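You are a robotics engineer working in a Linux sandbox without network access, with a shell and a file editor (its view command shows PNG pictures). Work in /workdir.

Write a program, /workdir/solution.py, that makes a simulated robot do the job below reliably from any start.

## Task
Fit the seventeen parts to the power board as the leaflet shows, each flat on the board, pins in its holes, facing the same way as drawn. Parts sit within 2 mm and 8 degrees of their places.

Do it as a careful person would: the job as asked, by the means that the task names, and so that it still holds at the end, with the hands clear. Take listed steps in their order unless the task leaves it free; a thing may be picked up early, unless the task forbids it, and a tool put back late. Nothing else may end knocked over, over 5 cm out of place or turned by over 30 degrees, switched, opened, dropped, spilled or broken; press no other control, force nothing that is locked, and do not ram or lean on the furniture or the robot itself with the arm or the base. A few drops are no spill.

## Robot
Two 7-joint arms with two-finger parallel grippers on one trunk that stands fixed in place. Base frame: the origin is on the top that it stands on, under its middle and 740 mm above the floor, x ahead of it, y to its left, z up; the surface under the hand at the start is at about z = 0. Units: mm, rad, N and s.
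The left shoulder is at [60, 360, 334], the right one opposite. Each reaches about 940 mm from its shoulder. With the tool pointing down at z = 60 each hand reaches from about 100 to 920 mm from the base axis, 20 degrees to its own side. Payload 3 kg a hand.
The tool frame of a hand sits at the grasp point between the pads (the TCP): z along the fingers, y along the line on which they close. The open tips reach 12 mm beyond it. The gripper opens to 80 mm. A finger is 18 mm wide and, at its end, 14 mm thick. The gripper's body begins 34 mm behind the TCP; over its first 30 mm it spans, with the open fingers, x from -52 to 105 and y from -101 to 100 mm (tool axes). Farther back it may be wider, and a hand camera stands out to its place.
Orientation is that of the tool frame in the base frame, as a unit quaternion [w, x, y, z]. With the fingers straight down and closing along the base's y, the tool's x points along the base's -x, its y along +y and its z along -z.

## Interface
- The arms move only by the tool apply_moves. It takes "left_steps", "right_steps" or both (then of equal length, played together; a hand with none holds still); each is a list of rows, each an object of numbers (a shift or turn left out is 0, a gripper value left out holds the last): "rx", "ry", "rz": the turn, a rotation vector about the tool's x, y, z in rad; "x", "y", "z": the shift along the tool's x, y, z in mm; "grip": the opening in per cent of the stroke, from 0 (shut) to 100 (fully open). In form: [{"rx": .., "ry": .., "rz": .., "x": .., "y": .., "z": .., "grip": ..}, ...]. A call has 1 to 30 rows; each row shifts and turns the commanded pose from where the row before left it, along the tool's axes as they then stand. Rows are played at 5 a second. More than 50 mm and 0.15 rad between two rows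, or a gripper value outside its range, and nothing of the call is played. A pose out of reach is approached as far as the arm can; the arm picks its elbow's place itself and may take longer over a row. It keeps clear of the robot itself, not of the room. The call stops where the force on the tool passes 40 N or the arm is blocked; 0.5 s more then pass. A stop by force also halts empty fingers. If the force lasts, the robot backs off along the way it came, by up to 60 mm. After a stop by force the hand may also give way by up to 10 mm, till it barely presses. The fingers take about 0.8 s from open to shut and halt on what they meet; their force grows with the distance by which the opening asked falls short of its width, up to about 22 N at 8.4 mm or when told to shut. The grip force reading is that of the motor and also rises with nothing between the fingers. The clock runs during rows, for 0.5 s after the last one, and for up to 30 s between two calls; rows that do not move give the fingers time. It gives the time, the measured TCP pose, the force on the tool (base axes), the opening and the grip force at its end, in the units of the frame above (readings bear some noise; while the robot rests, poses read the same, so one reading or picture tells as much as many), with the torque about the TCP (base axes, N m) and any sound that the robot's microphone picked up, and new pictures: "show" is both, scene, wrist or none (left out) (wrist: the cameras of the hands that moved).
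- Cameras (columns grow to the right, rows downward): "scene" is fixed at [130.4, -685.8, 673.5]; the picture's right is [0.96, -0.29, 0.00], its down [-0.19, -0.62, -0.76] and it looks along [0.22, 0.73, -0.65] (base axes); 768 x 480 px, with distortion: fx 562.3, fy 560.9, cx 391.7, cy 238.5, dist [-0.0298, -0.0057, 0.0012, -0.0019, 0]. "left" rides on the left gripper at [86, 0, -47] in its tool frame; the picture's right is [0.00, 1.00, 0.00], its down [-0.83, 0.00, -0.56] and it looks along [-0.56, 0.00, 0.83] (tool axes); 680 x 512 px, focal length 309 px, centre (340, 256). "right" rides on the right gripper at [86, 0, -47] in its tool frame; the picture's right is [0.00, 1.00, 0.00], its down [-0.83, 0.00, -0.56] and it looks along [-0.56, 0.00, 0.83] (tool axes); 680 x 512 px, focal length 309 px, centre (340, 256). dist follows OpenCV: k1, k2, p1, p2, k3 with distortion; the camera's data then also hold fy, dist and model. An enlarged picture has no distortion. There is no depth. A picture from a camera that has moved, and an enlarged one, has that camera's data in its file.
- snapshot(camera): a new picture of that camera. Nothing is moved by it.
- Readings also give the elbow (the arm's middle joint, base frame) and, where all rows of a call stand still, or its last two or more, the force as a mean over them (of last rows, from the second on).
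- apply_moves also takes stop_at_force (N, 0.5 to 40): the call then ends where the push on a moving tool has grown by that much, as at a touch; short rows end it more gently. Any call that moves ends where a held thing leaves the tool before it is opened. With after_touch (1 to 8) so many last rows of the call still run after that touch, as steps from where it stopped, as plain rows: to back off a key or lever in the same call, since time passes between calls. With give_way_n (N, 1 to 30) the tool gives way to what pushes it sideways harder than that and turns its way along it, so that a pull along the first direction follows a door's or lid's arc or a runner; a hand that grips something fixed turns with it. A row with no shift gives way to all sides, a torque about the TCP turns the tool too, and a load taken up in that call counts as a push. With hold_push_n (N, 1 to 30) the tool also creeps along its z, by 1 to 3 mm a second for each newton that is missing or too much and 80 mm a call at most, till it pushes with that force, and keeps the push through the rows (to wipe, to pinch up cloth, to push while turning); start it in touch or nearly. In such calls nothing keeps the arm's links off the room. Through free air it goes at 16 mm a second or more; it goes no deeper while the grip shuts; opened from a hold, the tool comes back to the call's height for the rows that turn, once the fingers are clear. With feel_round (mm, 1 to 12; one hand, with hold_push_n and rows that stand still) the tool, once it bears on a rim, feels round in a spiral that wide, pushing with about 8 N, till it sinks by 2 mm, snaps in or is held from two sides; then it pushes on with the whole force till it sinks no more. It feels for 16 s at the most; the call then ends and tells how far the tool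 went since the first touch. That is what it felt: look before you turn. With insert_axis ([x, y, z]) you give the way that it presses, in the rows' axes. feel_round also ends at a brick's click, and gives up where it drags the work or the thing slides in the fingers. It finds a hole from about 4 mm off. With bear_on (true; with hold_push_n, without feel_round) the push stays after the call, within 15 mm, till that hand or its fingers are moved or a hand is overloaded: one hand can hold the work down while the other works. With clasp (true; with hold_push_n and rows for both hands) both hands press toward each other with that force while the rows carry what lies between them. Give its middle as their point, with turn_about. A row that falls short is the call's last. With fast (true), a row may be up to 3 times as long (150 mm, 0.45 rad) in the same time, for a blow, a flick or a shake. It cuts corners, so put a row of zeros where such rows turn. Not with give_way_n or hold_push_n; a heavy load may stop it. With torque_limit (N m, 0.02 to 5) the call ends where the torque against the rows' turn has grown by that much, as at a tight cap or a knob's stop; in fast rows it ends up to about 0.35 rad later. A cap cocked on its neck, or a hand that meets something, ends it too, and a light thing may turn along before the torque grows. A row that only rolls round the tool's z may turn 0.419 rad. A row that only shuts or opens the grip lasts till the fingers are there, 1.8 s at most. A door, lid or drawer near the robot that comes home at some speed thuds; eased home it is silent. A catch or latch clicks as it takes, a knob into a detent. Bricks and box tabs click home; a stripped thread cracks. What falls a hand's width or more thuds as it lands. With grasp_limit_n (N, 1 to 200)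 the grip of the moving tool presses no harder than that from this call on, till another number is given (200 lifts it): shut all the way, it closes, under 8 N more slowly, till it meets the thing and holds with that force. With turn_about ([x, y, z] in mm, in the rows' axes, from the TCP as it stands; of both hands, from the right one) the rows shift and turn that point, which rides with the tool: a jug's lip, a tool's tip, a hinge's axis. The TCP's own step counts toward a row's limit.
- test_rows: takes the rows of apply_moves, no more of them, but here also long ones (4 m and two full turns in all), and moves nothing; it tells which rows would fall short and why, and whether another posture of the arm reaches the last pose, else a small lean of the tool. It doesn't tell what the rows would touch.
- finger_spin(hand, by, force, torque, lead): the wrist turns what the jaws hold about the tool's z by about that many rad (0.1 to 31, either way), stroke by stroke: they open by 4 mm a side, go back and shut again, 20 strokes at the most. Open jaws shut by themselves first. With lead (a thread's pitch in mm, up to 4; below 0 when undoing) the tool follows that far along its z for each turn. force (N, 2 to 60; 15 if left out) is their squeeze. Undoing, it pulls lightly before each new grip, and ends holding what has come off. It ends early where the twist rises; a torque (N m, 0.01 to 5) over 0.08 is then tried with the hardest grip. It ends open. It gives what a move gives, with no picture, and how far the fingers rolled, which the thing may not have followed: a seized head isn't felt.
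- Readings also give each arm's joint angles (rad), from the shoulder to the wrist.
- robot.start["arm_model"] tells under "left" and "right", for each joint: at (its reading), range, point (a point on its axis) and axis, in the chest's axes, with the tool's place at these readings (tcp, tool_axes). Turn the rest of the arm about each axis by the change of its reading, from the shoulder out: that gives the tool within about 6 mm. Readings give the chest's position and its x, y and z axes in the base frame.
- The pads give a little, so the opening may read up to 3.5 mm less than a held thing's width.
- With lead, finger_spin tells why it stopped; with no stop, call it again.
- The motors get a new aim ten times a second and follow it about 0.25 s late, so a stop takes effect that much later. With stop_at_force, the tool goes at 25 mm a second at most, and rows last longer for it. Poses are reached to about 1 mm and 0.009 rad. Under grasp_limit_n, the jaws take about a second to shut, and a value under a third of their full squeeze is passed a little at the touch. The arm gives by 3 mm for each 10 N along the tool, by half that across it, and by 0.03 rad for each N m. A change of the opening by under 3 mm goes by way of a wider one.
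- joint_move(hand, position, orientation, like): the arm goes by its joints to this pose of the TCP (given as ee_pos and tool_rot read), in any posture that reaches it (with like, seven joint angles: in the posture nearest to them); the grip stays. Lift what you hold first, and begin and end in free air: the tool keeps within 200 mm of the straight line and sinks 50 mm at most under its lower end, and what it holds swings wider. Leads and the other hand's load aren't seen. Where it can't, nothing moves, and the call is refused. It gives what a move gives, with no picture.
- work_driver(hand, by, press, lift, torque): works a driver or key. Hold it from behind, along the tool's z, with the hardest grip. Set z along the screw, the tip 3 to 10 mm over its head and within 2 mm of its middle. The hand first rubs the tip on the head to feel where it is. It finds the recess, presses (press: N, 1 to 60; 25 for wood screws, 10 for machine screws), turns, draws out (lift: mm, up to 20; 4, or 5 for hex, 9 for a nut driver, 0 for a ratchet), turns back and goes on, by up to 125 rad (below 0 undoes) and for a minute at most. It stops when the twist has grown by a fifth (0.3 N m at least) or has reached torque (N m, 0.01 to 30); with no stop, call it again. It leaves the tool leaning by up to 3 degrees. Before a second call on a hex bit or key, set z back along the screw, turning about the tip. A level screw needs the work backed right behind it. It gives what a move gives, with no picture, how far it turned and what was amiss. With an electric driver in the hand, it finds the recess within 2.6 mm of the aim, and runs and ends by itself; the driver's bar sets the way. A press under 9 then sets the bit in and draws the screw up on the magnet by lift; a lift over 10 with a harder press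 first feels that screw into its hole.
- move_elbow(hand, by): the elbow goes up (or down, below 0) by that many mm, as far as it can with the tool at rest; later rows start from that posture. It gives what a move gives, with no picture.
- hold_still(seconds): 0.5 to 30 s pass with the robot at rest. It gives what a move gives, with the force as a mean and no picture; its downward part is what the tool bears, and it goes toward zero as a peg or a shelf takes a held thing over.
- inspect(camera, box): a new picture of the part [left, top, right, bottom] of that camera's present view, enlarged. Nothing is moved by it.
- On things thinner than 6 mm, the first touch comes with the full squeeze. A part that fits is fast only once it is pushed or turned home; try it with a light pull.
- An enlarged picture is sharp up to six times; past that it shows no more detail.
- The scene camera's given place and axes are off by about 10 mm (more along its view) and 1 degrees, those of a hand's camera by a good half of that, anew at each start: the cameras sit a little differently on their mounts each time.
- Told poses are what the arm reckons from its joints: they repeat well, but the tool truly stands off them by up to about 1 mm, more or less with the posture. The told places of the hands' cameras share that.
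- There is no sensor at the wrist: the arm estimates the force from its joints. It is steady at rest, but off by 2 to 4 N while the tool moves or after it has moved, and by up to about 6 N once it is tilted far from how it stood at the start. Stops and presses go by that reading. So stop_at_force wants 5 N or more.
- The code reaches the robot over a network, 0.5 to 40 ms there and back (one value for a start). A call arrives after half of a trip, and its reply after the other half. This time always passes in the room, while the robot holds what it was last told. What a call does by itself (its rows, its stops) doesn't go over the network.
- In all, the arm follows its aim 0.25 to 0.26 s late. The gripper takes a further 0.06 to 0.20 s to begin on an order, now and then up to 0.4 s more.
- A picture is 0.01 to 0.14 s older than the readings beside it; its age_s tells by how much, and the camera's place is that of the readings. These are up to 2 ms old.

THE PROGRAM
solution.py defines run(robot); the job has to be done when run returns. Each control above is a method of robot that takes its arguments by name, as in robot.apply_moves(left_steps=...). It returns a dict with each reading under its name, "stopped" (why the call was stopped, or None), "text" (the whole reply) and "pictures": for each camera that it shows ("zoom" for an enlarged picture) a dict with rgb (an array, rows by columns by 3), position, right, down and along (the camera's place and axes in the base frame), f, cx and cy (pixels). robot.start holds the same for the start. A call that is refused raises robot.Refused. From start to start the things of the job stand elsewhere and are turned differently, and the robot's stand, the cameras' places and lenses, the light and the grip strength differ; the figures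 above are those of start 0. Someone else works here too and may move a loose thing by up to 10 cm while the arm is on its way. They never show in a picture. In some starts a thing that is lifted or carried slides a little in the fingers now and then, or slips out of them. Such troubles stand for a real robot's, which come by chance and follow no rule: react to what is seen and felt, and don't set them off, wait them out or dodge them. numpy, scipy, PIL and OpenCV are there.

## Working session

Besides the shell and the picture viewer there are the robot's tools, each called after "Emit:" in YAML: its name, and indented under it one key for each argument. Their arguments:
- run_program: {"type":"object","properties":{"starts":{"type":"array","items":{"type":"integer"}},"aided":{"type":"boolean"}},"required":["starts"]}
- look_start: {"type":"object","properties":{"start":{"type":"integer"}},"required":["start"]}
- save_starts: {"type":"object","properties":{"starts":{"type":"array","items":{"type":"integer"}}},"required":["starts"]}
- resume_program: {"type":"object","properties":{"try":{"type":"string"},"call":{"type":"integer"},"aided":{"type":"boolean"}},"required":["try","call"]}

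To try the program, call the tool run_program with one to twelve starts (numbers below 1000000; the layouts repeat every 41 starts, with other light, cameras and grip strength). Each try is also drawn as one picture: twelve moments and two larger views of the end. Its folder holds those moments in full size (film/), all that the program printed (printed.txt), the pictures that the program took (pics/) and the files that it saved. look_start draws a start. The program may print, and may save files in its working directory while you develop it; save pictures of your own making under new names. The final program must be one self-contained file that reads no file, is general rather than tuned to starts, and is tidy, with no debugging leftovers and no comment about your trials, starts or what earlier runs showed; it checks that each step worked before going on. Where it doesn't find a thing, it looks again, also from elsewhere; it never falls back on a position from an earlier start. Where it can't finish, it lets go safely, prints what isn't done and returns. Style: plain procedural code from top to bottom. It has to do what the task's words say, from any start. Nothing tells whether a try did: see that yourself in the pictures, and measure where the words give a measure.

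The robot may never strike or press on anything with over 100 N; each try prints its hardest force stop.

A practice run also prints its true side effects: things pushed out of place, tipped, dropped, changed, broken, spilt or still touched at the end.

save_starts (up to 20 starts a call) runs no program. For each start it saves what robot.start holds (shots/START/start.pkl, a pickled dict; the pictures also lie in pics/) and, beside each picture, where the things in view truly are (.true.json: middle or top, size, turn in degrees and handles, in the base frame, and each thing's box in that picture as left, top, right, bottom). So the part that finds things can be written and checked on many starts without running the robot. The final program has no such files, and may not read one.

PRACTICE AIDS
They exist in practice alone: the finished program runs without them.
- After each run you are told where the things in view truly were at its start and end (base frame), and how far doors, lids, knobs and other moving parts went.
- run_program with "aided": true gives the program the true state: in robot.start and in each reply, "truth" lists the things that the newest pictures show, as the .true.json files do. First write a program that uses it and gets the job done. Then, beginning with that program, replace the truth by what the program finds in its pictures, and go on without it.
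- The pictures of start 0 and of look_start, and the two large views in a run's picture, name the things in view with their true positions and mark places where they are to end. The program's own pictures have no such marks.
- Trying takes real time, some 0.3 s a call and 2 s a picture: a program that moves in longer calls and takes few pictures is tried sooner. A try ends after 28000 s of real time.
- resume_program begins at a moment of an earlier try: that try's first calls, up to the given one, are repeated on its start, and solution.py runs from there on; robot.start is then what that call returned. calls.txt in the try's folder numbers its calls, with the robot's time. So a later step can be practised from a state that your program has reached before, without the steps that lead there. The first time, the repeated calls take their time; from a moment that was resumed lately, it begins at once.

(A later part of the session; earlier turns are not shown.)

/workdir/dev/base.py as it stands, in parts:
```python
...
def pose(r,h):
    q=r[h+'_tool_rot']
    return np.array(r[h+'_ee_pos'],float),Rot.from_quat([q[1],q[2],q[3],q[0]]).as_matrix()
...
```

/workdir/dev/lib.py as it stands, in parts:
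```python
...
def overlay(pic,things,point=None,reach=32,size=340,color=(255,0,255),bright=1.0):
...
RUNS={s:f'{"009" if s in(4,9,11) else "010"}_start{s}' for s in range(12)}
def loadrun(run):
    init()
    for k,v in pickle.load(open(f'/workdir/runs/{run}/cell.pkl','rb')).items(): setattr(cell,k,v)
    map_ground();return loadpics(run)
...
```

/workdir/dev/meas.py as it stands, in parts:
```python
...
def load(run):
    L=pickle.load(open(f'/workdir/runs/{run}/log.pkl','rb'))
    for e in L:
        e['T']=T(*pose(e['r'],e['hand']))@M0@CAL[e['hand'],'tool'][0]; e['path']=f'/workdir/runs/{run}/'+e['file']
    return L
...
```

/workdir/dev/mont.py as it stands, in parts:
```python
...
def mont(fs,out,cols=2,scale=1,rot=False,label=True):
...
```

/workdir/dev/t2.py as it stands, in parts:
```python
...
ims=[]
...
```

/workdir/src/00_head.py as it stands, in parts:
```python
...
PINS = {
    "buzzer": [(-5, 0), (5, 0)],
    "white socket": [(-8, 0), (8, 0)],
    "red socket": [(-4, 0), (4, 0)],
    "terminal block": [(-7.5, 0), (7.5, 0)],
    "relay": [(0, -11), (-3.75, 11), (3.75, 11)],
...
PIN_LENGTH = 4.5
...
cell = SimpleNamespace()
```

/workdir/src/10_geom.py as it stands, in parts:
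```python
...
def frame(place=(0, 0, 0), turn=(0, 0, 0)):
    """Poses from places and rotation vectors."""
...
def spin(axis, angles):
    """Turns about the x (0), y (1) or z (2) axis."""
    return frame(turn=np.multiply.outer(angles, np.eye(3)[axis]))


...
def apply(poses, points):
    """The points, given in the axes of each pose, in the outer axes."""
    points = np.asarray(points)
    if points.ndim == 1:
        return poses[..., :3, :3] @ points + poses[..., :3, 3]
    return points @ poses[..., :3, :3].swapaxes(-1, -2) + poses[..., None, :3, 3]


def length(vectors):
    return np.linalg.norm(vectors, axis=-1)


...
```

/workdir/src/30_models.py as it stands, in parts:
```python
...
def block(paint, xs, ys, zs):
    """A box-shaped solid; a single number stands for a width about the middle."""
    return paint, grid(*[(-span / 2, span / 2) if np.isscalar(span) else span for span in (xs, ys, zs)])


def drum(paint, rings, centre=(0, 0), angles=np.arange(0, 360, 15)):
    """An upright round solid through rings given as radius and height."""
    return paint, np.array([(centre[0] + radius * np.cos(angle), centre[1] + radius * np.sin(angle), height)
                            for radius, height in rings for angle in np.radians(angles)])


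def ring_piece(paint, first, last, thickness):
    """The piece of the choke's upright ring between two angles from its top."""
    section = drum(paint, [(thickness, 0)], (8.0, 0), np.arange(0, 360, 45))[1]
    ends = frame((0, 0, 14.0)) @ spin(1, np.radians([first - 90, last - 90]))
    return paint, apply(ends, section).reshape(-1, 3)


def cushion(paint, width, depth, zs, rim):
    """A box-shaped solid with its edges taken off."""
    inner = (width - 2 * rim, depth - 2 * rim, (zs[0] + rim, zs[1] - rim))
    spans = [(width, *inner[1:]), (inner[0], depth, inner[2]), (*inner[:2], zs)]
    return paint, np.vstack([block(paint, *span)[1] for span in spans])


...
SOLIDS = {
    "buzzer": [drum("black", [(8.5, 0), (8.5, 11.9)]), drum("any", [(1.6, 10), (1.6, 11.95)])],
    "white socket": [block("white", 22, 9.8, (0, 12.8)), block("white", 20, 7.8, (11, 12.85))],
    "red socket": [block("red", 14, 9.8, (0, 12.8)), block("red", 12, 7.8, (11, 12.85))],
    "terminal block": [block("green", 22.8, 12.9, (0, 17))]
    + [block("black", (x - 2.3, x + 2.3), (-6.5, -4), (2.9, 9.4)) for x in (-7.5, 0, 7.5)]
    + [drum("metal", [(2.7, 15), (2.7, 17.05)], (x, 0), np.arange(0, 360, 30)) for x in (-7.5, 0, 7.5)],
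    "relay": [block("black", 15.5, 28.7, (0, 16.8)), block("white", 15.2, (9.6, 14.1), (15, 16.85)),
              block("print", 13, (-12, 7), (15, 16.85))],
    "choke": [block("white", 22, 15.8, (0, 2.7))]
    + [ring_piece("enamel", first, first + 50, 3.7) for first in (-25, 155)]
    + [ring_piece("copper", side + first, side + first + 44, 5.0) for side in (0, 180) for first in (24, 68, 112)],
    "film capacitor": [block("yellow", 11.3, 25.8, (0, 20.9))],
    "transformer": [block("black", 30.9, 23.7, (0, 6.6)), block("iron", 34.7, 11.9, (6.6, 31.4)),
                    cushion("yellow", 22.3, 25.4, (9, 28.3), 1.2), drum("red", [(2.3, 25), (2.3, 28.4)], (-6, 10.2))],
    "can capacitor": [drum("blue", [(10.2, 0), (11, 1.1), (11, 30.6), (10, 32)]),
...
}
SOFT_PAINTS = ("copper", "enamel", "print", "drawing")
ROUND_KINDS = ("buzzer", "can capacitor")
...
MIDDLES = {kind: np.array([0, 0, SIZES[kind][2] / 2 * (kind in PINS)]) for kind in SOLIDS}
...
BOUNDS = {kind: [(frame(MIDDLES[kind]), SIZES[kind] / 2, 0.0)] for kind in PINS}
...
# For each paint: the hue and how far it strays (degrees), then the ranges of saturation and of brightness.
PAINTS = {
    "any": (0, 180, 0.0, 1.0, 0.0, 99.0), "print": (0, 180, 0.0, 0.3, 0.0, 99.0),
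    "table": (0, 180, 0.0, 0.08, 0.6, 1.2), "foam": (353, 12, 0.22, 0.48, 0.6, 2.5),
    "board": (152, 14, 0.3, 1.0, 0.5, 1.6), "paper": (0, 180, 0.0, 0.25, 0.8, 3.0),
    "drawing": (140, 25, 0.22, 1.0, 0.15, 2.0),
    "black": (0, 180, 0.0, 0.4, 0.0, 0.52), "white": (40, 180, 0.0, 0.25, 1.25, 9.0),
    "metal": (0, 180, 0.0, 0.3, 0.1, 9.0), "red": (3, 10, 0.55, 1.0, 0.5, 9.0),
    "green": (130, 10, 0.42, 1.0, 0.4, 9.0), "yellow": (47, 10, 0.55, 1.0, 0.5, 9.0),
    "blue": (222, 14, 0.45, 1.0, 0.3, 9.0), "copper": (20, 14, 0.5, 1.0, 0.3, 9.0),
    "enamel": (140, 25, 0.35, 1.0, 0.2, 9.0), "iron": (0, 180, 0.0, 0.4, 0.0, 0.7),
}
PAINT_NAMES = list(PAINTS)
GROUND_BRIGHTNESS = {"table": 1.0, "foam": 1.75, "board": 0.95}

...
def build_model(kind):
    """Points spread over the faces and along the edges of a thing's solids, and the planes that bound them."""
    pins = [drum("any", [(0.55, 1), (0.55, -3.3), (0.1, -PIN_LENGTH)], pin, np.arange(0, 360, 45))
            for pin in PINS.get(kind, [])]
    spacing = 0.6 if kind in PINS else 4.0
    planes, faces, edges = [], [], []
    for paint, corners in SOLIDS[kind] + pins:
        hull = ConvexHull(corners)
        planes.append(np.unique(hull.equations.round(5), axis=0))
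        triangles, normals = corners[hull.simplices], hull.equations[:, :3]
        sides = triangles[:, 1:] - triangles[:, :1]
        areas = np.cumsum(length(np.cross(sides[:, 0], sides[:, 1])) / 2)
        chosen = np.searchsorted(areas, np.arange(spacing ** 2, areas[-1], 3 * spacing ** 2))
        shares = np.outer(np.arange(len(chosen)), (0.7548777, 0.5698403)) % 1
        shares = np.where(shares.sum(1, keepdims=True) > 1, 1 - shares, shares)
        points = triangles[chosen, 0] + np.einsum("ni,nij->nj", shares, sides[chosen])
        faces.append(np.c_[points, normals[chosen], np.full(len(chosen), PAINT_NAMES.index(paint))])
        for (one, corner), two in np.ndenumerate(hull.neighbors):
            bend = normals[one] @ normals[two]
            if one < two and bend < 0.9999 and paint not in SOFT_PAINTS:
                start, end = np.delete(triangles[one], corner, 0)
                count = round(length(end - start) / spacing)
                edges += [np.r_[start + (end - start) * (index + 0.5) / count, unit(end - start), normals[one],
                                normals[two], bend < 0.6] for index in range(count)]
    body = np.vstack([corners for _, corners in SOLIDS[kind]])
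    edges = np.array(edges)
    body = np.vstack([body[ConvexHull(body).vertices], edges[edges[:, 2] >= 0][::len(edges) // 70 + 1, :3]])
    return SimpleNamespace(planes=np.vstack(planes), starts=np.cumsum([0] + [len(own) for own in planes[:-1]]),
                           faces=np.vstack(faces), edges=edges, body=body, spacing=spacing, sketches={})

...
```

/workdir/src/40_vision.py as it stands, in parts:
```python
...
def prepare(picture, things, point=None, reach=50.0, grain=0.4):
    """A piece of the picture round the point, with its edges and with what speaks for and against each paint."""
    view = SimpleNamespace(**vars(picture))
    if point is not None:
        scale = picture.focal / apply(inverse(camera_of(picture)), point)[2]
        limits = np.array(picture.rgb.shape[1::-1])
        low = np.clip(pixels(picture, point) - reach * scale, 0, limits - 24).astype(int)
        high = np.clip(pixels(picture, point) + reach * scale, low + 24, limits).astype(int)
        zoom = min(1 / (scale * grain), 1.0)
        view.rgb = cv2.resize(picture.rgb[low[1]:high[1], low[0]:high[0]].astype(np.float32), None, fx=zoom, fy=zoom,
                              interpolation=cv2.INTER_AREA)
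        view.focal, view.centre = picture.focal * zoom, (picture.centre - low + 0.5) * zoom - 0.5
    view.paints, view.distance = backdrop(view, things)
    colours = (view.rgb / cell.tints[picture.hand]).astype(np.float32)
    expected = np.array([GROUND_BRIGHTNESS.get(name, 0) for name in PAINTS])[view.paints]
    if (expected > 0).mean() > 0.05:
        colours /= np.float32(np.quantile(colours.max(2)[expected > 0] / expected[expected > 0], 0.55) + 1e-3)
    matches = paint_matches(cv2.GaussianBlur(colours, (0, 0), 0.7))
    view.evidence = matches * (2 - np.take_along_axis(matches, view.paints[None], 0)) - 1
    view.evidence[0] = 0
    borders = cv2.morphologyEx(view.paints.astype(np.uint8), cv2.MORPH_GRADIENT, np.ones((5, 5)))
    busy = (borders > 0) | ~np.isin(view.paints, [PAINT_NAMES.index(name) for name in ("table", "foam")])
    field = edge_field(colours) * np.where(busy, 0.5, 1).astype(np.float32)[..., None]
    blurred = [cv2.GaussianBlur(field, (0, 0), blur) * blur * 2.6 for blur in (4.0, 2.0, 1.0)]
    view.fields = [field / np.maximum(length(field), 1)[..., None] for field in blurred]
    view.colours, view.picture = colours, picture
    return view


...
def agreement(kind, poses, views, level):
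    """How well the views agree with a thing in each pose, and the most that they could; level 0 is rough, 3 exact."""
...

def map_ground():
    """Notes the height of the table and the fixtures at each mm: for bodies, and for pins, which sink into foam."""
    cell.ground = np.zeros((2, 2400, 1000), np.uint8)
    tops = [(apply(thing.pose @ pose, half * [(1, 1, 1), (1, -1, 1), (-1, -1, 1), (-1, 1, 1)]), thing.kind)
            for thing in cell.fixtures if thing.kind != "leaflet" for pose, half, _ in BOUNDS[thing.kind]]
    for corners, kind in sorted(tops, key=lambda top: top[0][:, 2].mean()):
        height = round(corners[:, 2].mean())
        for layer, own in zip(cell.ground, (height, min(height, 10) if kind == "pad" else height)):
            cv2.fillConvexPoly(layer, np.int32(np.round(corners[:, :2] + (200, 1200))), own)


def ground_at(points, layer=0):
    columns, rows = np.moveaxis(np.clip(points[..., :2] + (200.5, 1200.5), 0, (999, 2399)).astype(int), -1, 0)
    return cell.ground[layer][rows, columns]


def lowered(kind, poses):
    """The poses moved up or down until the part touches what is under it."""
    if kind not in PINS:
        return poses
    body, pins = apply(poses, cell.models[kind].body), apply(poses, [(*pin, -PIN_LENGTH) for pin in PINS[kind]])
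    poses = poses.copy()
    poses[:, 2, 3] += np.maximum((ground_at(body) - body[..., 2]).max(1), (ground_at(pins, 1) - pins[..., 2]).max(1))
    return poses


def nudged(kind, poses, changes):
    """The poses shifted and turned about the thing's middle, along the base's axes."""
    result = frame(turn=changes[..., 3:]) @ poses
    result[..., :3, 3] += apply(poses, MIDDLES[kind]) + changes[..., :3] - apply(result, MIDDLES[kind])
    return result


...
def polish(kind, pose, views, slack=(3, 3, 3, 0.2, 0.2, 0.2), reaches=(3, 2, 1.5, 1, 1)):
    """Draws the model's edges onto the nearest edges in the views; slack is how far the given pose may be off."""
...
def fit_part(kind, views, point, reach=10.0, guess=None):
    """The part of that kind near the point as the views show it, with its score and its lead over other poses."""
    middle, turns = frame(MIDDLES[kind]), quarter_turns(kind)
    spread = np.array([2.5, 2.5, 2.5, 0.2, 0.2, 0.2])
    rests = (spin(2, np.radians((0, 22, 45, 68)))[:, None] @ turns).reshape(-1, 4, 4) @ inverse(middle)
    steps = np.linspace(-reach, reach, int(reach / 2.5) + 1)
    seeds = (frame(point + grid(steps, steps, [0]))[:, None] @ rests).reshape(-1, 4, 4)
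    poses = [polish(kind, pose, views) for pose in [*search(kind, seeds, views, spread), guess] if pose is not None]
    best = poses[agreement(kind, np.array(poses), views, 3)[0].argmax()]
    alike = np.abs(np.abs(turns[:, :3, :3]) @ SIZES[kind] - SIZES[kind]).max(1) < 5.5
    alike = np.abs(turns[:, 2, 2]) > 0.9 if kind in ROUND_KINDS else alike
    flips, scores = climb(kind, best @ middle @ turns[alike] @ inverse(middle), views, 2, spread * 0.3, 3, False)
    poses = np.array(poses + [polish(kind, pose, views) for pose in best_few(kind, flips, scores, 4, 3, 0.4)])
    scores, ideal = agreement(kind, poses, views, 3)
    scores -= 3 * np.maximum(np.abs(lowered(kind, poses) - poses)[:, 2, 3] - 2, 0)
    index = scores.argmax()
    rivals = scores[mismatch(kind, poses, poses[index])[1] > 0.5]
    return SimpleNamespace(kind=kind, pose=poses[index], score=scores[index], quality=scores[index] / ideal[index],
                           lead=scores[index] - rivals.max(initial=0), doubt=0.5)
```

View /workdir/start0/pics/000_scene.png

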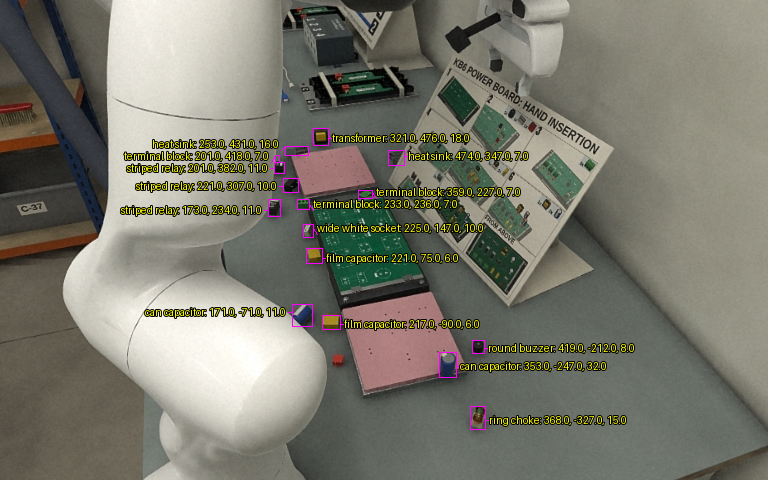

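```bash
cd /workdir && ls runs; ls /tmp/*.pkl /tmp/*.py; cat dev/mont.py; cat dev/t4.py; python3 - <<'E'
exec(open('/workdir/dev/lib.py').read())
P=loadrun(RUNS[0])
T=[p for p in P if p.tag=='tile']
print([(p.file,p.hand,round(p.focal)) for p in T])
mont([p.rgb[::-1,::-1,::-1].copy() for p in T[:12]],'/tmp/m.png',4)
im=cv2.imread('/tmp/m.png');cv2.imwrite('/tmp/m.png',cv2.resize(im,None,fx=.7,fy=.7,interpolation=cv2.INTER_AREA))
E
```

```text
002_start1
003_start0
004_start0
005_start0
006_start0
006_start11
006_start4
007_start0
008_start0
008_start1
008_start10
008_start11
008_start2
008_start3
008_start4
008_start5
008_start6
008_start7
008_start8
008_start9
009_start11
009_start4
009_start9
010_start0
010_start1
010_start10
010_start2
010_start3
010_start5
010_start6
010_start7
010_start8
/tmp/a.py
/tmp/fit0.pkl
/tmp/known0.pkl
/tmp/known1.pkl
/tmp/known10.pkl
/tmp/known11.pkl
/tmp/known2.pkl
/tmp/known3.pkl
/tmp/known4.pkl
/tmp/known5.pkl
/tmp/known6.pkl
/tmp/known7.pkl
/tmp/known8.pkl
/tmp/known9.pkl
/tmp/run1.py
/tmp/run2.py
/tmp/t3.pkl
import sys,cv2,numpy as np
def mont(fs,out,cols=2,scale=1,rot=False,label=True):
    ims=[]
    for f in fs:
        im=cv2.imread(f) if isinstance(f,str) else f.copy()
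        if rot: im=im[::-1,::-1].copy()
        if scale!=1: im=cv2.resize(im,None,fx=scale,fy=scale,interpolation=cv2.INTER_AREA if scale<1 else cv2.INTER_CUBIC)
        if label and isinstance(f,str): cv2.putText(im,f.split('/')[-1][:-4],(4,14),0,0.5,(0,255,255),1)
        ims.append(im)
    h=max(i.shape[0] for i in ims);w=max(i.shape[1] for i in ims)
    rows=(len(ims)+cols-1)//cols
    M=np.zeros((rows*h,cols*w,3),np.uint8)
    for k,i in enumerate(ims): M[k//cols*h:k//cols*h+i.shape[0],k%cols*w:k%cols*w+i.shape[1]]=i
    cv2.imwrite(out,M)
if __name__=='__main__':
    mont(sys.argv[4:],'/tmp/m.png',int(sys.argv[1]),float(sys.argv[2]),int(sys.argv[3]))
exec(open('/workdir/dev/lib.py').read())
R=pickle.load(open('/tmp/t3.pkl','rb'));ST={};CH=[];ims=[]
for s in range(12):
    P={p.file:p for p in loadrun(RUNS[s])}
    pickle.dump([x['f'] for x in R if x['s']==s],open(f'/tmp/known{s}.pkl','wb'))
    for x in R:
        if x['s']!=s or x['bad']: continue
        f=x['f'];c=apply(f.pose,MIDDLES[f.kind])
        for n in x['files']:
            v=prepare(P[n],cell.fixtures+[f],c,40);hsv=cv2.cvtColor(cv2.GaussianBlur(v.colours,(0,0),.7),cv2.COLOR_RGB2HSV)
            eye=apply(inverse(f.pose),camera_of(v)[:3,3])
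            d=sketch(cell.models[f.kind],eye,500);uv=np.round(pixels(v,apply(f.pose,d[6:9].T))).astype(int)
            ok=(uv>=0).all(1)&(uv<hsv.shape[1::-1]).all(1)
            for i in np.unique(d[9]): m=ok&(d[9]==i);ST.setdefault((PAINT_NAMES[int(i)],f.kind[:5]),[]).append(hsv[uv[m,1],uv[m,0]])
            for i in np.unique(v.paints): ST.setdefault((PAINT_NAMES[i],'bg'),[]).append(hsv[v.paints==i][::20])
            if (f.kind=='heat sink' and unit(eye)[1]<-.7 and len([i for i in ims if i[0]==f.kind])<4) or ('socket' in f.kind and unit(eye)[2]>.2 and len([i for i in ims if i[0]==f.kind])<4): ims.append((f.kind,overlay(P[n],[f],c,size=340,reach=SIZES[f.kind].max()*.6+4,bright=1.3)))
for k in sorted(ST):
    a=np.vstack(ST[k]);h0=PAINTS[k[0]][0];a[:,0]=(a[:,0]-h0+180)%360-180+h0;q=np.quantile(a,[.05,.2,.5,.8,.95],axis=0)
    if k[0]!='any': print(f'{k[0]:7s}{k[1]:6s}',q[:,0].round().astype(int),q[:,1],q[:,2])
mont([i[1] for i in sorted(ims,key=lambda i:i[0])],'/tmp/m.png',4)
[('v011.png', 'left', 579), ('v012.png', 'left', 534), ('v013.png', 'left', 580), ('v014.png', 'left', 534), ('v015.png', 'left', 534), ('v016.png', 'left', 534), ('v017.png', 'right', 533), ('v018.png', 'right', 579), ('v019.png', 'right', 579), ('v020.png', 'right', 578), ('v021.png', 'right', 580), ('v022.png', 'right', 534), ('v023.png', 'right', 532), ('v024.png', 'right', 533), ('v025.png', 'left', 531), ('v026.png', 'left', 580), ('v027.png', 'left', 533), ('v028.png', 'left', 580), ('v029.png', 'left', 532), ('v030.png', 'left', 611)]
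```

View /tmp/m.png

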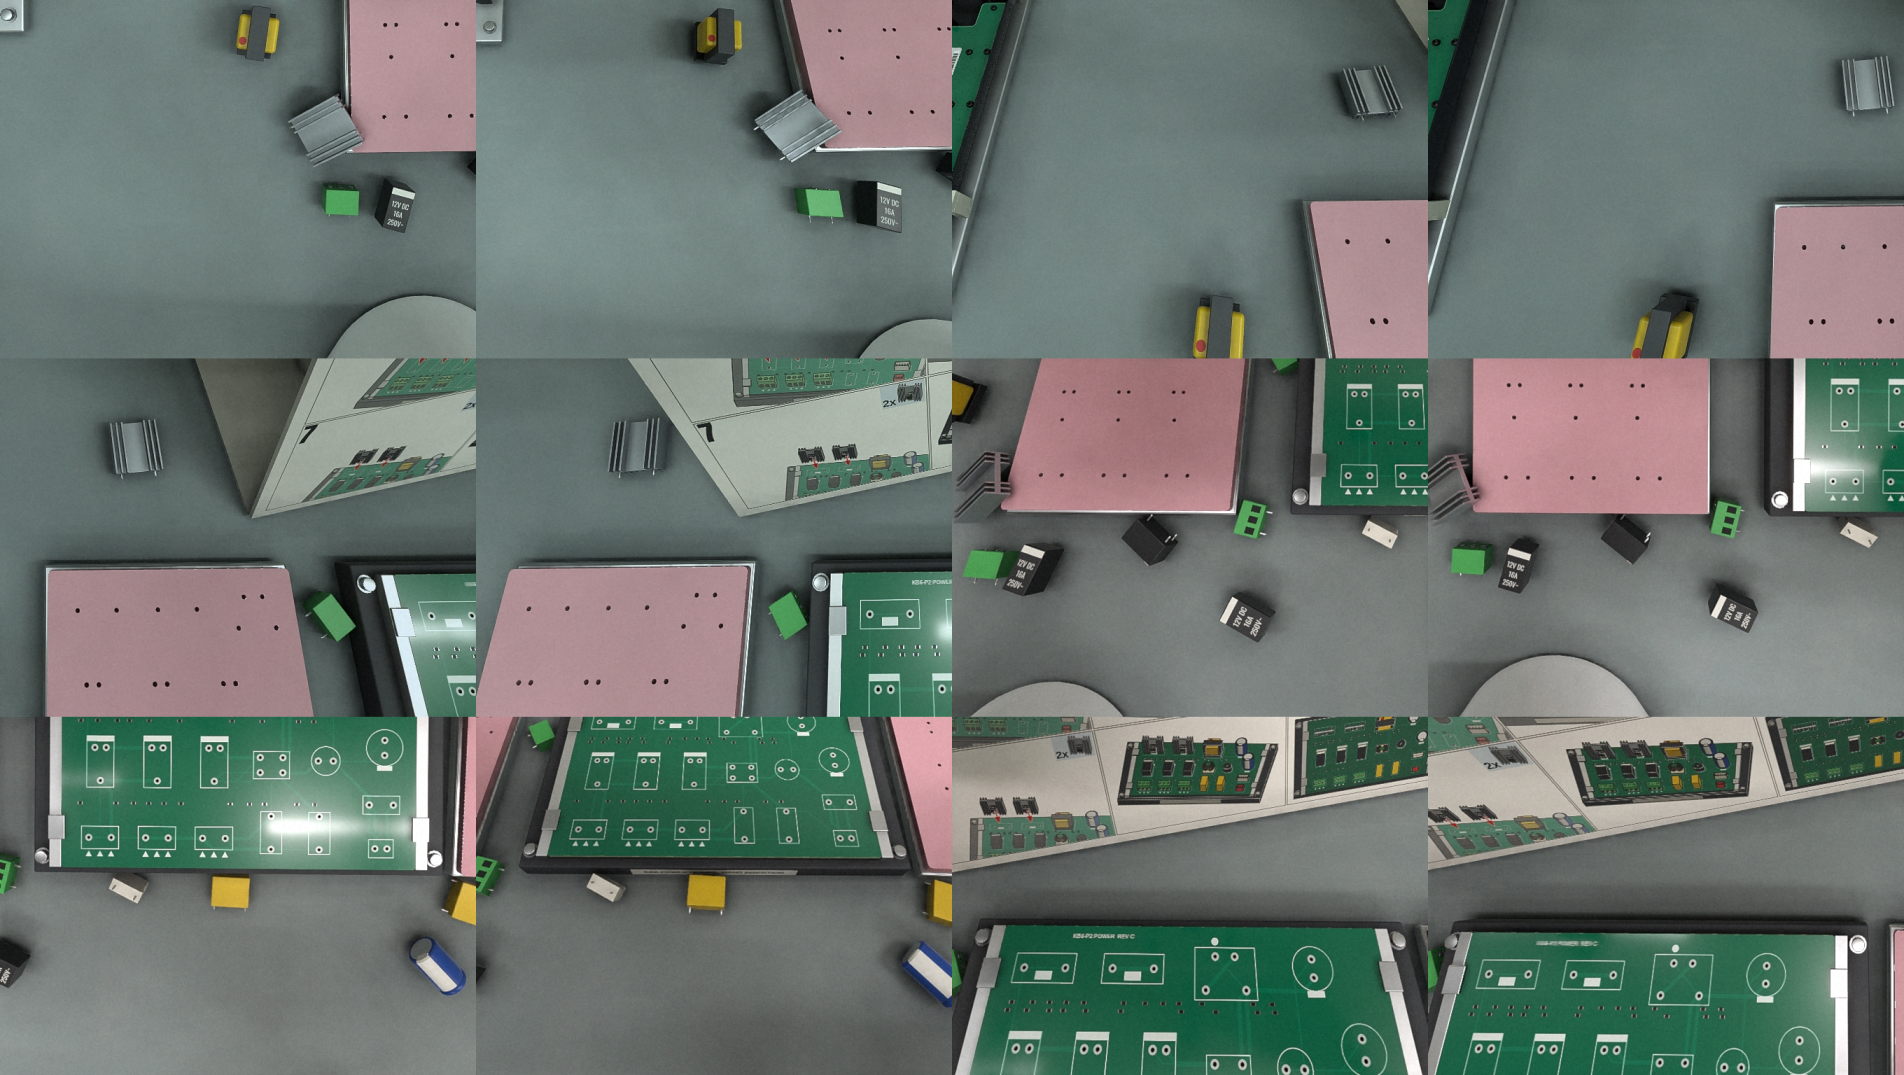

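```bash
cd /workdir && cp -r src /tmp/src_bak1 && python3 - <<'E'
import re
p='src/30_models.py';s=open(p).read()
s=s.replace('''block("white", 22, 9.8, (0, 12.8)), block("white", 20, 7.8, (11, 12.85))]''','''block("ivory", 22, 9.8, (0, 12.8)), block("any", 20, 7.8, (11, 12.85))]''')
s=s.replace('''block("red", 12, 7.8, (11, 12.85))]''','''block("any", 12, 7.8, (11, 12.85))]''')
s=s.replace('''(15, 16.85)),
              block("print", 13, (-12, 7), (15, 16.85))],''','''(15, 16.85))],''')
s=s.replace('''"choke": [block("white", 22''','''"choke": [block("cream", 22''')
s=s.replace('''drum("red", [(2.3, 25)''','''drum("dot", [(2.3, 25)''')
s=s.replace('''SOFT_PAINTS = ("copper", "enamel", "print", "drawing")''','''SOFT_PAINTS = ("copper", "enamel", "drawing")
TELLING_PAINTS = {"pin": 2.5, "dot": 3.0}''')
a=s.index('PAINTS = {\n    "any"');b=s.index('PAINT_NAMES =')
s=s[:a]+'''PAINTS = {
    "any": (0, 180, 0.0, 1.0, 0.0, 99.0), "pin": (0, 180, 0.0, 1.0, 0.0, 99.0),
    "table": (0, 180, 0.0, 0.07, 0.62, 1.2), "foam": (352, 12, 0.2, 0.48, 0.6, 2.5),
    "board": (152, 12, 0.3, 1.0, 0.5, 1.6), "paper": (0, 180, 0.0, 0.25, 0.8, 3.0),
    "drawing": (140, 25, 0.22, 1.0, 0.15, 2.0), "metal": (0, 180, 0.0, 0.25, 0.1, 9.0),
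    "black": (0, 180, 0.0, 0.3, 0.0, 0.55), "iron": (0, 180, 0.0, 0.3, 0.0, 0.7),
    "white": (0, 180, 0.0, 0.2, 1.15, 9.0), "ivory": (28, 22, 0.11, 0.22, 0.8, 9.0),
    "cream": (35, 18, 0.16, 0.35, 0.6, 9.0), "red": (3, 10, 0.55, 1.0, 0.5, 9.0),
    "dot": (3, 10, 0.55, 1.0, 0.5, 9.0), "green": (124, 12, 0.34, 1.0, 0.4, 9.0),
    "yellow": (44, 8, 0.48, 1.0, 0.5, 9.0), "blue": (224, 14, 0.36, 1.0, 0.3, 9.0),
    "copper": (19, 10, 0.48, 1.0, 0.3, 9.0), "enamel": (132, 25, 0.3, 1.0, 0.2, 9.0),
}
'''+s[b:]
s=s.replace('pins = [drum("any", [(0.55','pins = [drum("pin", [(0.55')
s=s.replace('''        hull = ConvexHull(corners)
''','''        hull, weight = ConvexHull(corners), TELLING_PAINTS.get(paint, 1)
''')
s=s.replace('np.arange(spacing ** 2, areas[-1], 3 * spacing ** 2)','np.arange(spacing ** 2, areas[-1], 3 * spacing ** 2 / weight)')
s=s.replace('count = round(length(end - start) / spacing)','count = round(length(end - start) * weight / spacing)')
open(p,'w').write(s)
p='src/40_vision.py';s=open(p).read()
s=s.replace('view.evidence[0] = 0','view.evidence[:2] = 0')
s=s.replace('''            cv2.fillConvexPoly(layer, np.int32(np.round(corners[:, :2] + (200, 1200))), own)
''','''            cv2.fillConvexPoly(layer, np.int32(np.round(corners[:, :2] + (200, 1200))), own)
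    cell.ground = [cv2.erode(layer, np.ones((3, 3))) for layer in cell.ground]
''')
s=s.replace('scores -= 3 * np.maximum(np.abs(lowered(kind, poses) - poses)[:, 2, 3] - 2, 0)','scores -= np.clip(np.abs(lowered(kind, poses) - poses)[:, 2, 3] - 2, 0, 5) * 0.05 * ideal')
open(p,'w').write(s)
E
time python3 dev/t3.py 3; time python3 dev/t3.py 2
```

```text
buzzer          12/12 dt 0.31 d [ 0.07 -0.15 -0.09] [0.54 0.62 0.44] tilt/yaw [1.14 0.  ] q [0.54 0.72] lead [23. 29. 31.]
white socket    12/12 dt 0.34 d [-0.12 -0.16 -0.22] [0.44 0.39 0.47] tilt/yaw [0.55 0.45] q [0.24 0.6 ] lead [18. 30. 38.]
terminal block  36/36 dt 0.39 d [-0.05  0.17 -0.84] [0.61 0.64 0.67] tilt/yaw [0.76 0.56] q [0.42 0.69] lead [22. 33. 45.]
relay           36/36 dt 0.36 d [ 0.09 -0.02 -0.42] [0.52 0.52 0.5 ] tilt/yaw [1.18 0.37] q [0.19 0.48] lead [22. 38. 49.]
choke           8/11 dt 0.51 d [0.08 0.09 0.12] [0.54 0.51 0.38] tilt/yaw [2.71 0.65] q [0.43 0.54] lead [80. 85. 92.]
film capacitor  24/24 dt 0.32 d [-0.14 -0.15 -0.09] [0.63 0.52 0.62] tilt/yaw [0.77 0.17] q [0.63 0.8 ] lead [ 8. 17. 22.]
transformer     12/12 dt 0.90 d [-0.05 -0.15 -1.07] [0.49 0.45 0.46] tilt/yaw [0.48 0.45] q [0.45 0.51] lead [22. 32. 34.]
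can capacitor   24/24 dt 0.51 d [-0.01 -0.1  -0.43] [0.6  0.55 0.66] tilt/yaw [0.5 0.2] q [0.52 0.74] lead [ 5. 21. 33.]
heat sink       23/23 dt 1.05 d [-0.19 -0.05 -0.35] [0.56 0.38 0.49] tilt/yaw [0.28 0.38] q [0.36 0.51] lead [ 4. 15. 19.]
0 choke    [ 367.6 -325.8   15.4] yaw -128.7 tilt 6.3 s 81 q 0.49 lead 75 | err [-0.4  1.2  0.4] 6 0
4 choke    [ 217.2 -444.9   13.9] yaw -37.7 tilt 7.2 s 47 q 0.29 lead 47 | err [ 0.2  0.1 -1.1] 7 -1
9 choke    [ 210.5 -106.8   13.5] yaw -19.8 tilt 7.1 s 74 q 0.43 lead 74 | err [ 0.5 -1.8 -1.5] 7 0
buzzer          12/12 dt 0.23 d [ 0.06 -0.09 -0.06] [0.57 0.49 0.66] tilt/yaw [1.28 0.  ] q [0.59 0.76] lead [22. 28. 29.]
white socket    11/12 dt 0.24 d [-0.21 -0.16 -0.25] [0.39 0.38 0.57] tilt/yaw [0.64 0.52] q [0.37 0.58] lead [13. 32. 37.]
terminal block  36/36 dt 0.28 d [-0.02  0.2  -0.83] [0.64 0.66 0.79] tilt/yaw [0.92 0.43] q [0.42 0.7 ] lead [11. 35. 44.]
relay           36/36 dt 0.25 d [ 0.12  0.02 -0.47] [0.55 0.58 0.52] tilt/yaw [1.29 0.39] q [0.05 0.48] lead [16. 31. 49.]
choke           8/11 dt 0.39 d [ 0.3  -0.01  0.09] [0.53 0.64 0.52] tilt/yaw [2.03 0.46] q [0.41 0.56] lead [76. 87. 93.]
film capacitor  23/24 dt 0.23 d [-0.09 -0.13 -0.1 ] [0.54 0.55 0.61] tilt/yaw [0.82 0.16] q [0.71 0.81] lead [ 6. 17. 23.]
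transformer     12/12 dt 0.71 d [-0.03 -0.15 -1.07] [0.52 0.48 0.64] tilt/yaw [0.47 0.47] q [0.43 0.54] lead [24. 29. 37.]
can capacitor   23/24 dt 0.37 d [-0.01 -0.06 -0.39] [0.6  0.55 0.56] tilt/yaw [0.58 0.22] q [0.58 0.74] lead [ 8. 19. 24.]
heat sink       23/23 dt 0.76 d [-0.17 -0.11 -0.39] [0.52 0.4  0.58] tilt/yaw [0.31 0.4 ] q [0.38 0.53] lead [ 7. 14. 20.]
0 choke    [ 367.3 -326.    15. ] yaw -126.0 tilt 9.4 s 74 q 0.47 lead 74 | err [-0.7  1.   0. ] 9 3
0 white so [223.4 144.5  11.2] yaw -118.0 tilt 160.5 s 52 q 0.34 lead 31 | err [-1.6 -2.5  1.2] -1 -2
2 choke    [206.8  50.3  13.9] yaw 122.6 tilt 7.3 s 88 q 0.50 lead 82 | err [-1.2 -0.7 -1.1] 7 1
4 choke    [ 216.9 -445.2   13.4] yaw -37.8 tilt 10.3 s 57 q 0.34 lead 57 | err [-0.1 -0.2 -1.6] 10 -1
4 film cap [ 328.4 -430.7    3.1] yaw -90.5 tilt 89.6 s 195 q 0.72 lead 16 | err [-1.6 -0.7 -2.9] 0 0
4 can capa [ 332.9 -269.     8.5] yaw -49.8 tilt 89.2 s 196 q 0.63 lead 31 | err [-2.1 -1.  -2.5] -1 0
real	0m54.966s
user	1m46.282s
sys	0m0.805s

real	0m41.258s
user	1m20.036s
sys	0m0.607s
```

```bash
cd /workdir && cat > /tmp/a.py <<'E'
exec(open('/workdir/dev/lib.py').read())
R=pickle.load(open('/tmp/t3.pkl','rb'));ims=[]
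for x in R:
    f=x['f']
    if f.kind=='choke' and x['s'] in(0,1,2,4):
        P=loadrun(RUNS[x['s']]);c=apply(f.pose,MIDDLES[f.kind])
        for p in P:
            if p.tag==x['t']: ims.append(overlay(p,[f],c,size=380,reach=20,bright=1.4))
mont(ims,'/tmp/m.png',4)
E
python3 /tmp/a.py
```

```text
(no output)
```

View /tmp/m.png

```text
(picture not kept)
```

```bash
cd /workdir && cat > /tmp/a.py <<'E'
exec(open('/workdir/dev/lib.py').read())
from scipy.optimize import minimize
R=pickle.load(open('/tmp/t3.pkl','rb'));D=[]
for x in R:
    f=x['f']
    if f.kind=='choke' and abs(x['t'].get('tilt',0))<3 and len(D)<6:
        P=loadrun(RUNS[x['s']]);c=apply(f.pose,MIDDLES[f.kind])
        V=[prepare(p,cell.fixtures,c,30,0.3) for p in P if p.tag==x['t']]
        p0=lowered('choke',frame(f.pose[:3,3],(0,0,np.arctan2(f.pose[1,0],f.pose[0,0])))[None])[0]
        p0=polish('choke',p0,V,(3,3,1,.003,.003,.1))
        D.append((dict(cell.mounts),V,p0));print(x['s'],x['t'].get('size'),p0[2,3])
SOFT_PAINTS=()
def mk(v):
    Rr,h,rc,rg,a=v
    def piece(paint,first,last,th):
        section=drum(paint,[(th,0)],(Rr,0),np.arange(0,360,30))[1]
        return paint,apply(frame((0,0,h))@spin(1,np.radians([first-90,last-90])),section).reshape(-1,3)
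    a=a*5;st=(180-2*a)/4
    SOLIDS['choke']=[block("cream",22,15.8,(0,2.7))]+[piece('enamel',f,f+30,rg) for f in(-30,0,150,180)]+[piece('copper',s+a+i*st-1,s+a+(i+1)*st+1,rc) for s in(0,180) for i in range(4)]
    cell.models['choke']=build_model('choke')
def cost(v):
    mk(v);t=0
    for m,V,p in D:
        cell.mounts=m;t+=agreement('choke',p[None],V,3)[0][0]
    return -t/len(D)
v0=np.array([8,14,5.5,3,5.]);r=minimize(cost,v0,method='Nelder-Mead',options=dict(maxfev=120,initial_simplex=np.vstack([v0,v0+np.eye(5)*.8])));print(r.x,r.fun)
mk(r.x);ims=[]
for m,V,p in D[:3]:
    cell.mounts=m
    for v in V[:2]: ims.append(overlay(v.picture,[SimpleNamespace(kind='choke',pose=p)],apply(p,[0,0,13]),size=380,reach=20,bright=1.4))
mont(ims,'/tmp/m.png',3)
E
time python3 /tmp/a.py
```

```text
0 [23.0, 16.0, 30.0] 4.621881346819167
1 [23.0, 16.0, 30.0] 4.736755826651543
2 [23.0, 16.0, 30.0] 3.958051983997665
3 [23.0, 16.0, 30.0] 4.0579901609124995
4 [23.0, 16.0, 30.0] 4.19011488711043
5 [23.0, 16.0, 30.0] 4.299527249143492
[ 6.99 14.24  5.37  2.87  6.38] -98.66910468207465
real	0m29.660s
user	0m28.353s
sys	0m0.595s
```

View /tmp/m.png

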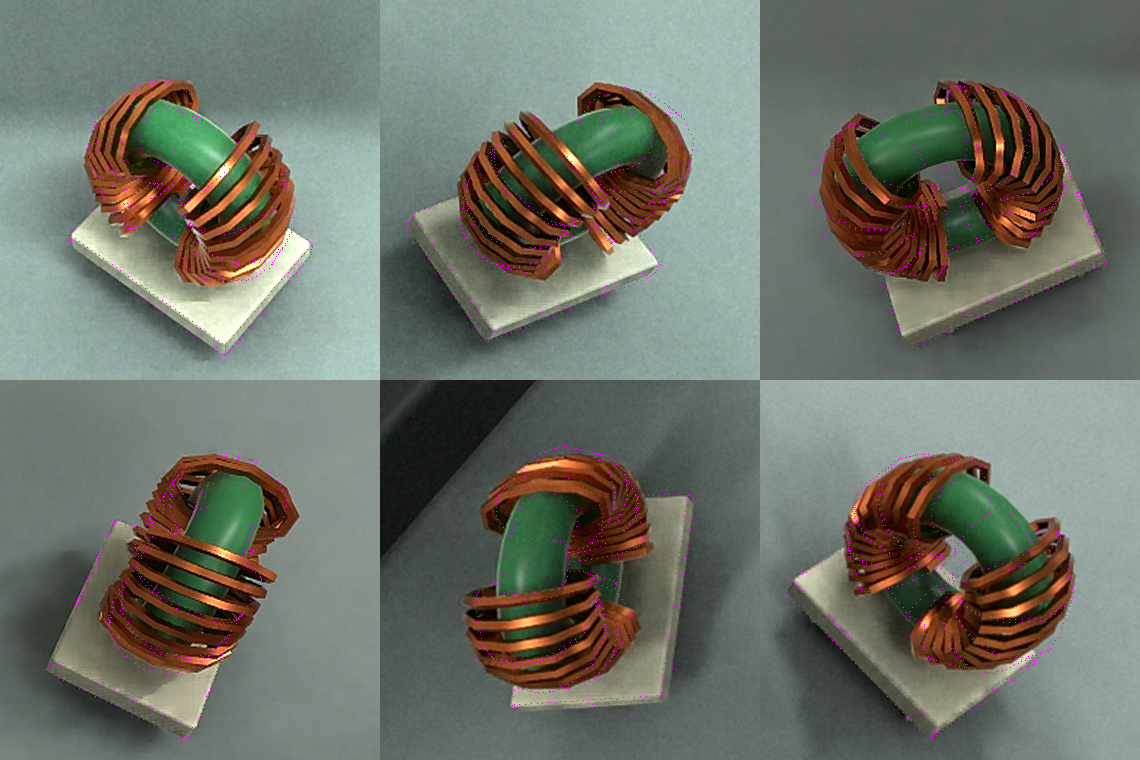

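```bash
cd /workdir && sed -i 's/Rr,h,rc,rg,a=v/Rr,h,rc,rg,a,w=v/; s/section=drum(paint,\[(th,0)\],(Rr,0),np.arange(0,360,30))\[1\]/section=drum(paint,[(th,0)],(Rr,0),np.arange(0,360,30))[1]*(1,w\/rc if paint=="copper" else 1,1)/; s/v0=np.array(\[8,14,5.5,3,5.\])/v0=np.array([7.3,14.2,4.2,2.9,6.,6.3])/; s/np.eye(5)\*.8/np.eye(6)*.5/' /tmp/a.py && python3 /tmp/a.py | tail -1
```

```text
[ 7.63 14.26  3.98  2.77  6.46  6.52] -154.047276602851
```

```bash
cd /workdir && python3 - <<'E'
p='src/30_models.py';s=open(p).read()
a=s.index('def ring_piece');b=s.index('def cushion')
s=s[:a]+'''def ring_piece(paint, first, last, half_depth, half_width):
    """The piece of the choke's upright ring between two angles from its top."""
    section = drum(paint, [(1, 0)], angles=np.arange(0, 360, 30))[1] * (half_depth, half_width, 0) + (7.6, 0, 0)
    ends = frame((0, 0, 14.25)) @ spin(1, np.radians([first - 90, last - 90]))
    return paint, apply(ends, section).reshape(-1, 3)


'''+s[b:]
a=s.index('    + [ring_piece("enamel"');b=s.index('    "film capacitor": [block')
s=s[:a]+'''    + [ring_piece("enamel", first, first + 32, 2.8, 2.8) for first in (-32, 0, 148, 180)]
    + [ring_piece("copper", side + first, side + first + 31, 4.0, 6.5)
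       for side in (0, 180) for first in (31, 60, 89, 118)],
'''+s[b:]
s=s.replace('SOFT_PAINTS = ("copper", "enamel", "drawing")\n','').replace('paint not in SOFT_PAINTS','paint != "drawing"')
open(p,'w').write(s)
p='src/40_vision.py';s=open(p).read()
s=s.replace('''    return SimpleNamespace(kind=kind, pose=poses[index], score''','''    pose = polish(kind, lowered(kind, poses[[index]])[0], views, (1, 1, 0.06, 0.05, 0.05, 0.05), (3, 2, 1.5, 1))
    return SimpleNamespace(kind=kind, pose=pose, score''')
open(p,'w').write(s)
E
time python3 dev/t3.py 2
```

```text
buzzer          12/12 dt 0.25 d [ 0.08 -0.12  0.2 ] [0.56 0.45 0.16] tilt/yaw [1.61 0.  ] q [0.59 0.76] lead [22. 28. 29.]
white socket    10/12 dt 0.27 d [-0.23 -0.21 -0.15] [0.42 0.39 0.19] tilt/yaw [0.65 0.49] q [0.51 0.58] lead [13. 33. 38.]
terminal block  33/36 dt 0.31 d [-0.02  0.19 -0.5 ] [0.59 0.61 0.28] tilt/yaw [1.02 0.41] q [0.51 0.71] lead [11. 37. 45.]
relay           36/36 dt 0.28 d [ 0.07  0.05 -0.23] [0.6  0.56 0.19] tilt/yaw [1.37 0.42] q [0.05 0.48] lead [16. 31. 49.]
choke           11/11 dt 0.93 d [ 0.21  0.03 -0.27] [0.35 0.59 0.21] tilt/yaw [1.04 0.83] q [0.33 0.49] lead [126. 144. 159.]
film capacitor  24/24 dt 0.26 d [-0.1  -0.14 -0.13] [0.57 0.55 0.24] tilt/yaw [0.97 0.19] q [0.71 0.8 ] lead [ 6. 16. 23.]
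transformer     12/12 dt 0.79 d [ 0.01 -0.14 -0.44] [0.49 0.47 0.28] tilt/yaw [0.58 0.43] q [0.43 0.54] lead [24. 29. 37.]
can capacitor   24/24 dt 0.42 d [-0.09 -0.09 -0.05] [0.71 0.68 0.23] tilt/yaw [0.66 0.35] q [0.58 0.73] lead [ 8. 20. 24.]
heat sink       23/23 dt 0.86 d [-0.18 -0.09 -0.16] [0.52 0.43 0.4 ] tilt/yaw [0.51 0.44] q [0.38 0.53] lead [ 7. 14. 20.]
0 white so [223.5 144.4  11. ] yaw -118.2 tilt 160.0 s 52 q 0.34 lead 31 | err [-1.5 -2.6  1. ] -1 -2
0 terminal [359.7 226.   18. ] yaw 32.7 tilt 101.7 s 100 q 0.44 lead 24 | err [ 0.7 -1.  11. ] 12 1
2 terminal [220.5 140.   17.4] yaw -41.9 tilt 89.0 s 124 q 0.42 lead 35 | err [ 0.5  1.  10.4] -1 -1
3 white so [227.3 -75.9  20.7] yaw 73.3 tilt 177.8 s 59 q 0.37 lead 16 | err [ 0.3  0.1 11.7] -2 -1
4 terminal [304.6 159.8  14. ] yaw 72.0 tilt 91.6 s 130 q 0.62 lead 35 | err [-0.4  1.8  5. ] -14 -3
real	0m48.939s
user	1m33.920s
sys	0m1.247s
```

```bash
cd /workdir && python3 - <<'E'
p='src/40_vision.py';s=open(p).read()
a=s.index('def map_ground');b=s.index('def nudged')
s=s[:a]+'''def map_ground():
    """Notes the least and the greatest height of the ground near each mm: for bodies, and for pins, which enter foam."""
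    layers = np.zeros((2, 2400, 1000), np.uint8)
    tops = [(apply(thing.pose @ pose, half * [(1, 1, 1), (1, -1, 1), (-1, -1, 1), (-1, 1, 1)]), thing.kind)
            for thing in cell.fixtures if thing.kind != "leaflet" for pose, half, _ in BOUNDS[thing.kind]]
    for corners, kind in sorted(tops, key=lambda top: top[0][:, 2].mean()):
        height = round(corners[:, 2].mean())
        for layer, own in zip(layers, (height, min(height, 10) if kind == "pad" else height)):
            cv2.fillConvexPoly(layer, np.int32(np.round(corners[:, :2] + (200, 1200))), own)
    cell.ground = np.array([[near(layer, np.ones((5, 5))) for near in (cv2.erode, cv2.dilate)] for layer in layers])


def ground_at(points, layer=0):
    columns, rows = np.moveaxis(np.clip(points[..., :2] + (200.5, 1200.5), 0, (999, 2399)).astype(int), -1, 0)
    return cell.ground[layer].reshape(2, -1).take(rows * 1000 + columns, 1)


def lowered(kind, poses):
    """The poses moved up or down until the part touches what is under it."""
    if kind not in PINS:
        return poses
    body, pins = apply(poses, cell.models[kind].body), apply(poses, [(*pin, -PIN_LENGTH) for pin in PINS[kind]])
    rises = np.maximum((ground_at(body) - body[..., 2]).max(-1), (ground_at(pins, 1) - pins[..., 2]).max(-1))
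    poses = poses.copy()
    poses[:, 2, 3] += np.clip(0, *rises)
    return poses


'''+s[b:]
s=s.replace('''    pose = polish(kind, lowered(kind, poses[[index]])[0], views, (1, 1, 0.06, 0.05, 0.05, 0.05), (3, 2, 1.5, 1))
''','''    pose = poses[index]
    if hovers[index] < 4:
        pose = polish(kind, lowered(kind, pose[None])[0], views, (1, 1, 0.06, 0.05, 0.05, 0.05), (3, 2, 1.5, 1))
''').replace('''    scores -= np.clip(np.abs(lowered(kind, poses) - poses)[:, 2, 3] - 2, 0, 5) * 0.05 * ideal
''','''    hovers = np.abs(lowered(kind, poses) - poses)[:, 2, 3]
    scores -= np.clip(hovers - 2, 0, 5) * 0.05 * ideal
''')
open(p,'w').write(s)
E
time python3 dev/t3.py 2
```

```text
buzzer          12/12 dt 0.25 d [ 0.08 -0.12  0.2 ] [0.57 0.45 0.16] tilt/yaw [1.61 0.  ] q [0.59 0.76] lead [14. 28. 29.]
white socket    12/12 dt 0.27 d [-0.2  -0.11 -0.06] [0.39 0.41 0.39] tilt/yaw [0.63 1.08] q [0.43 0.58] lead [13. 34. 40.]
terminal block  36/36 dt 0.31 d [-0.03  0.23 -0.5 ] [0.6  0.67 0.27] tilt/yaw [0.98 0.42] q [0.51 0.7 ] lead [11. 36. 45.]
relay           36/36 dt 0.28 d [ 0.07  0.05 -0.22] [0.6  0.57 0.19] tilt/yaw [1.37 0.42] q [0.05 0.48] lead [16. 29. 48.]
choke           11/11 dt 0.86 d [ 0.21  0.03 -0.27] [0.35 0.59 0.22] tilt/yaw [1.05 0.83] q [0.33 0.49] lead [128. 144. 159.]
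film capacitor  24/24 dt 0.25 d [-0.1  -0.14 -0.11] [0.57 0.55 0.25] tilt/yaw [0.95 0.18] q [0.7 0.8] lead [ 6. 16. 23.]
transformer     12/12 dt 0.79 d [ 0.01 -0.14 -0.44] [0.49 0.47 0.28] tilt/yaw [0.59 0.43] q [0.43 0.54] lead [24. 27. 37.]
can capacitor   24/24 dt 0.41 d [-0.09 -0.09 -0.05] [0.71 0.68 0.23] tilt/yaw [0.65 0.35] q [0.58 0.73] lead [ 8. 21. 24.]
heat sink       22/23 dt 0.85 d [-0.16 -0.06 -0.18] [0.52 0.44 0.4 ] tilt/yaw [0.43 0.34] q [0.38 0.54] lead [ 7. 17. 20.]
4 heat sin [281.8  70.5  22.4] yaw 163.9 tilt 1.8 s 274 q 0.45 lead 2 | err [-0.2 -0.5  1.4] 1 -179
real	0m47.188s
user	1m32.294s
sys	0m0.633s
```

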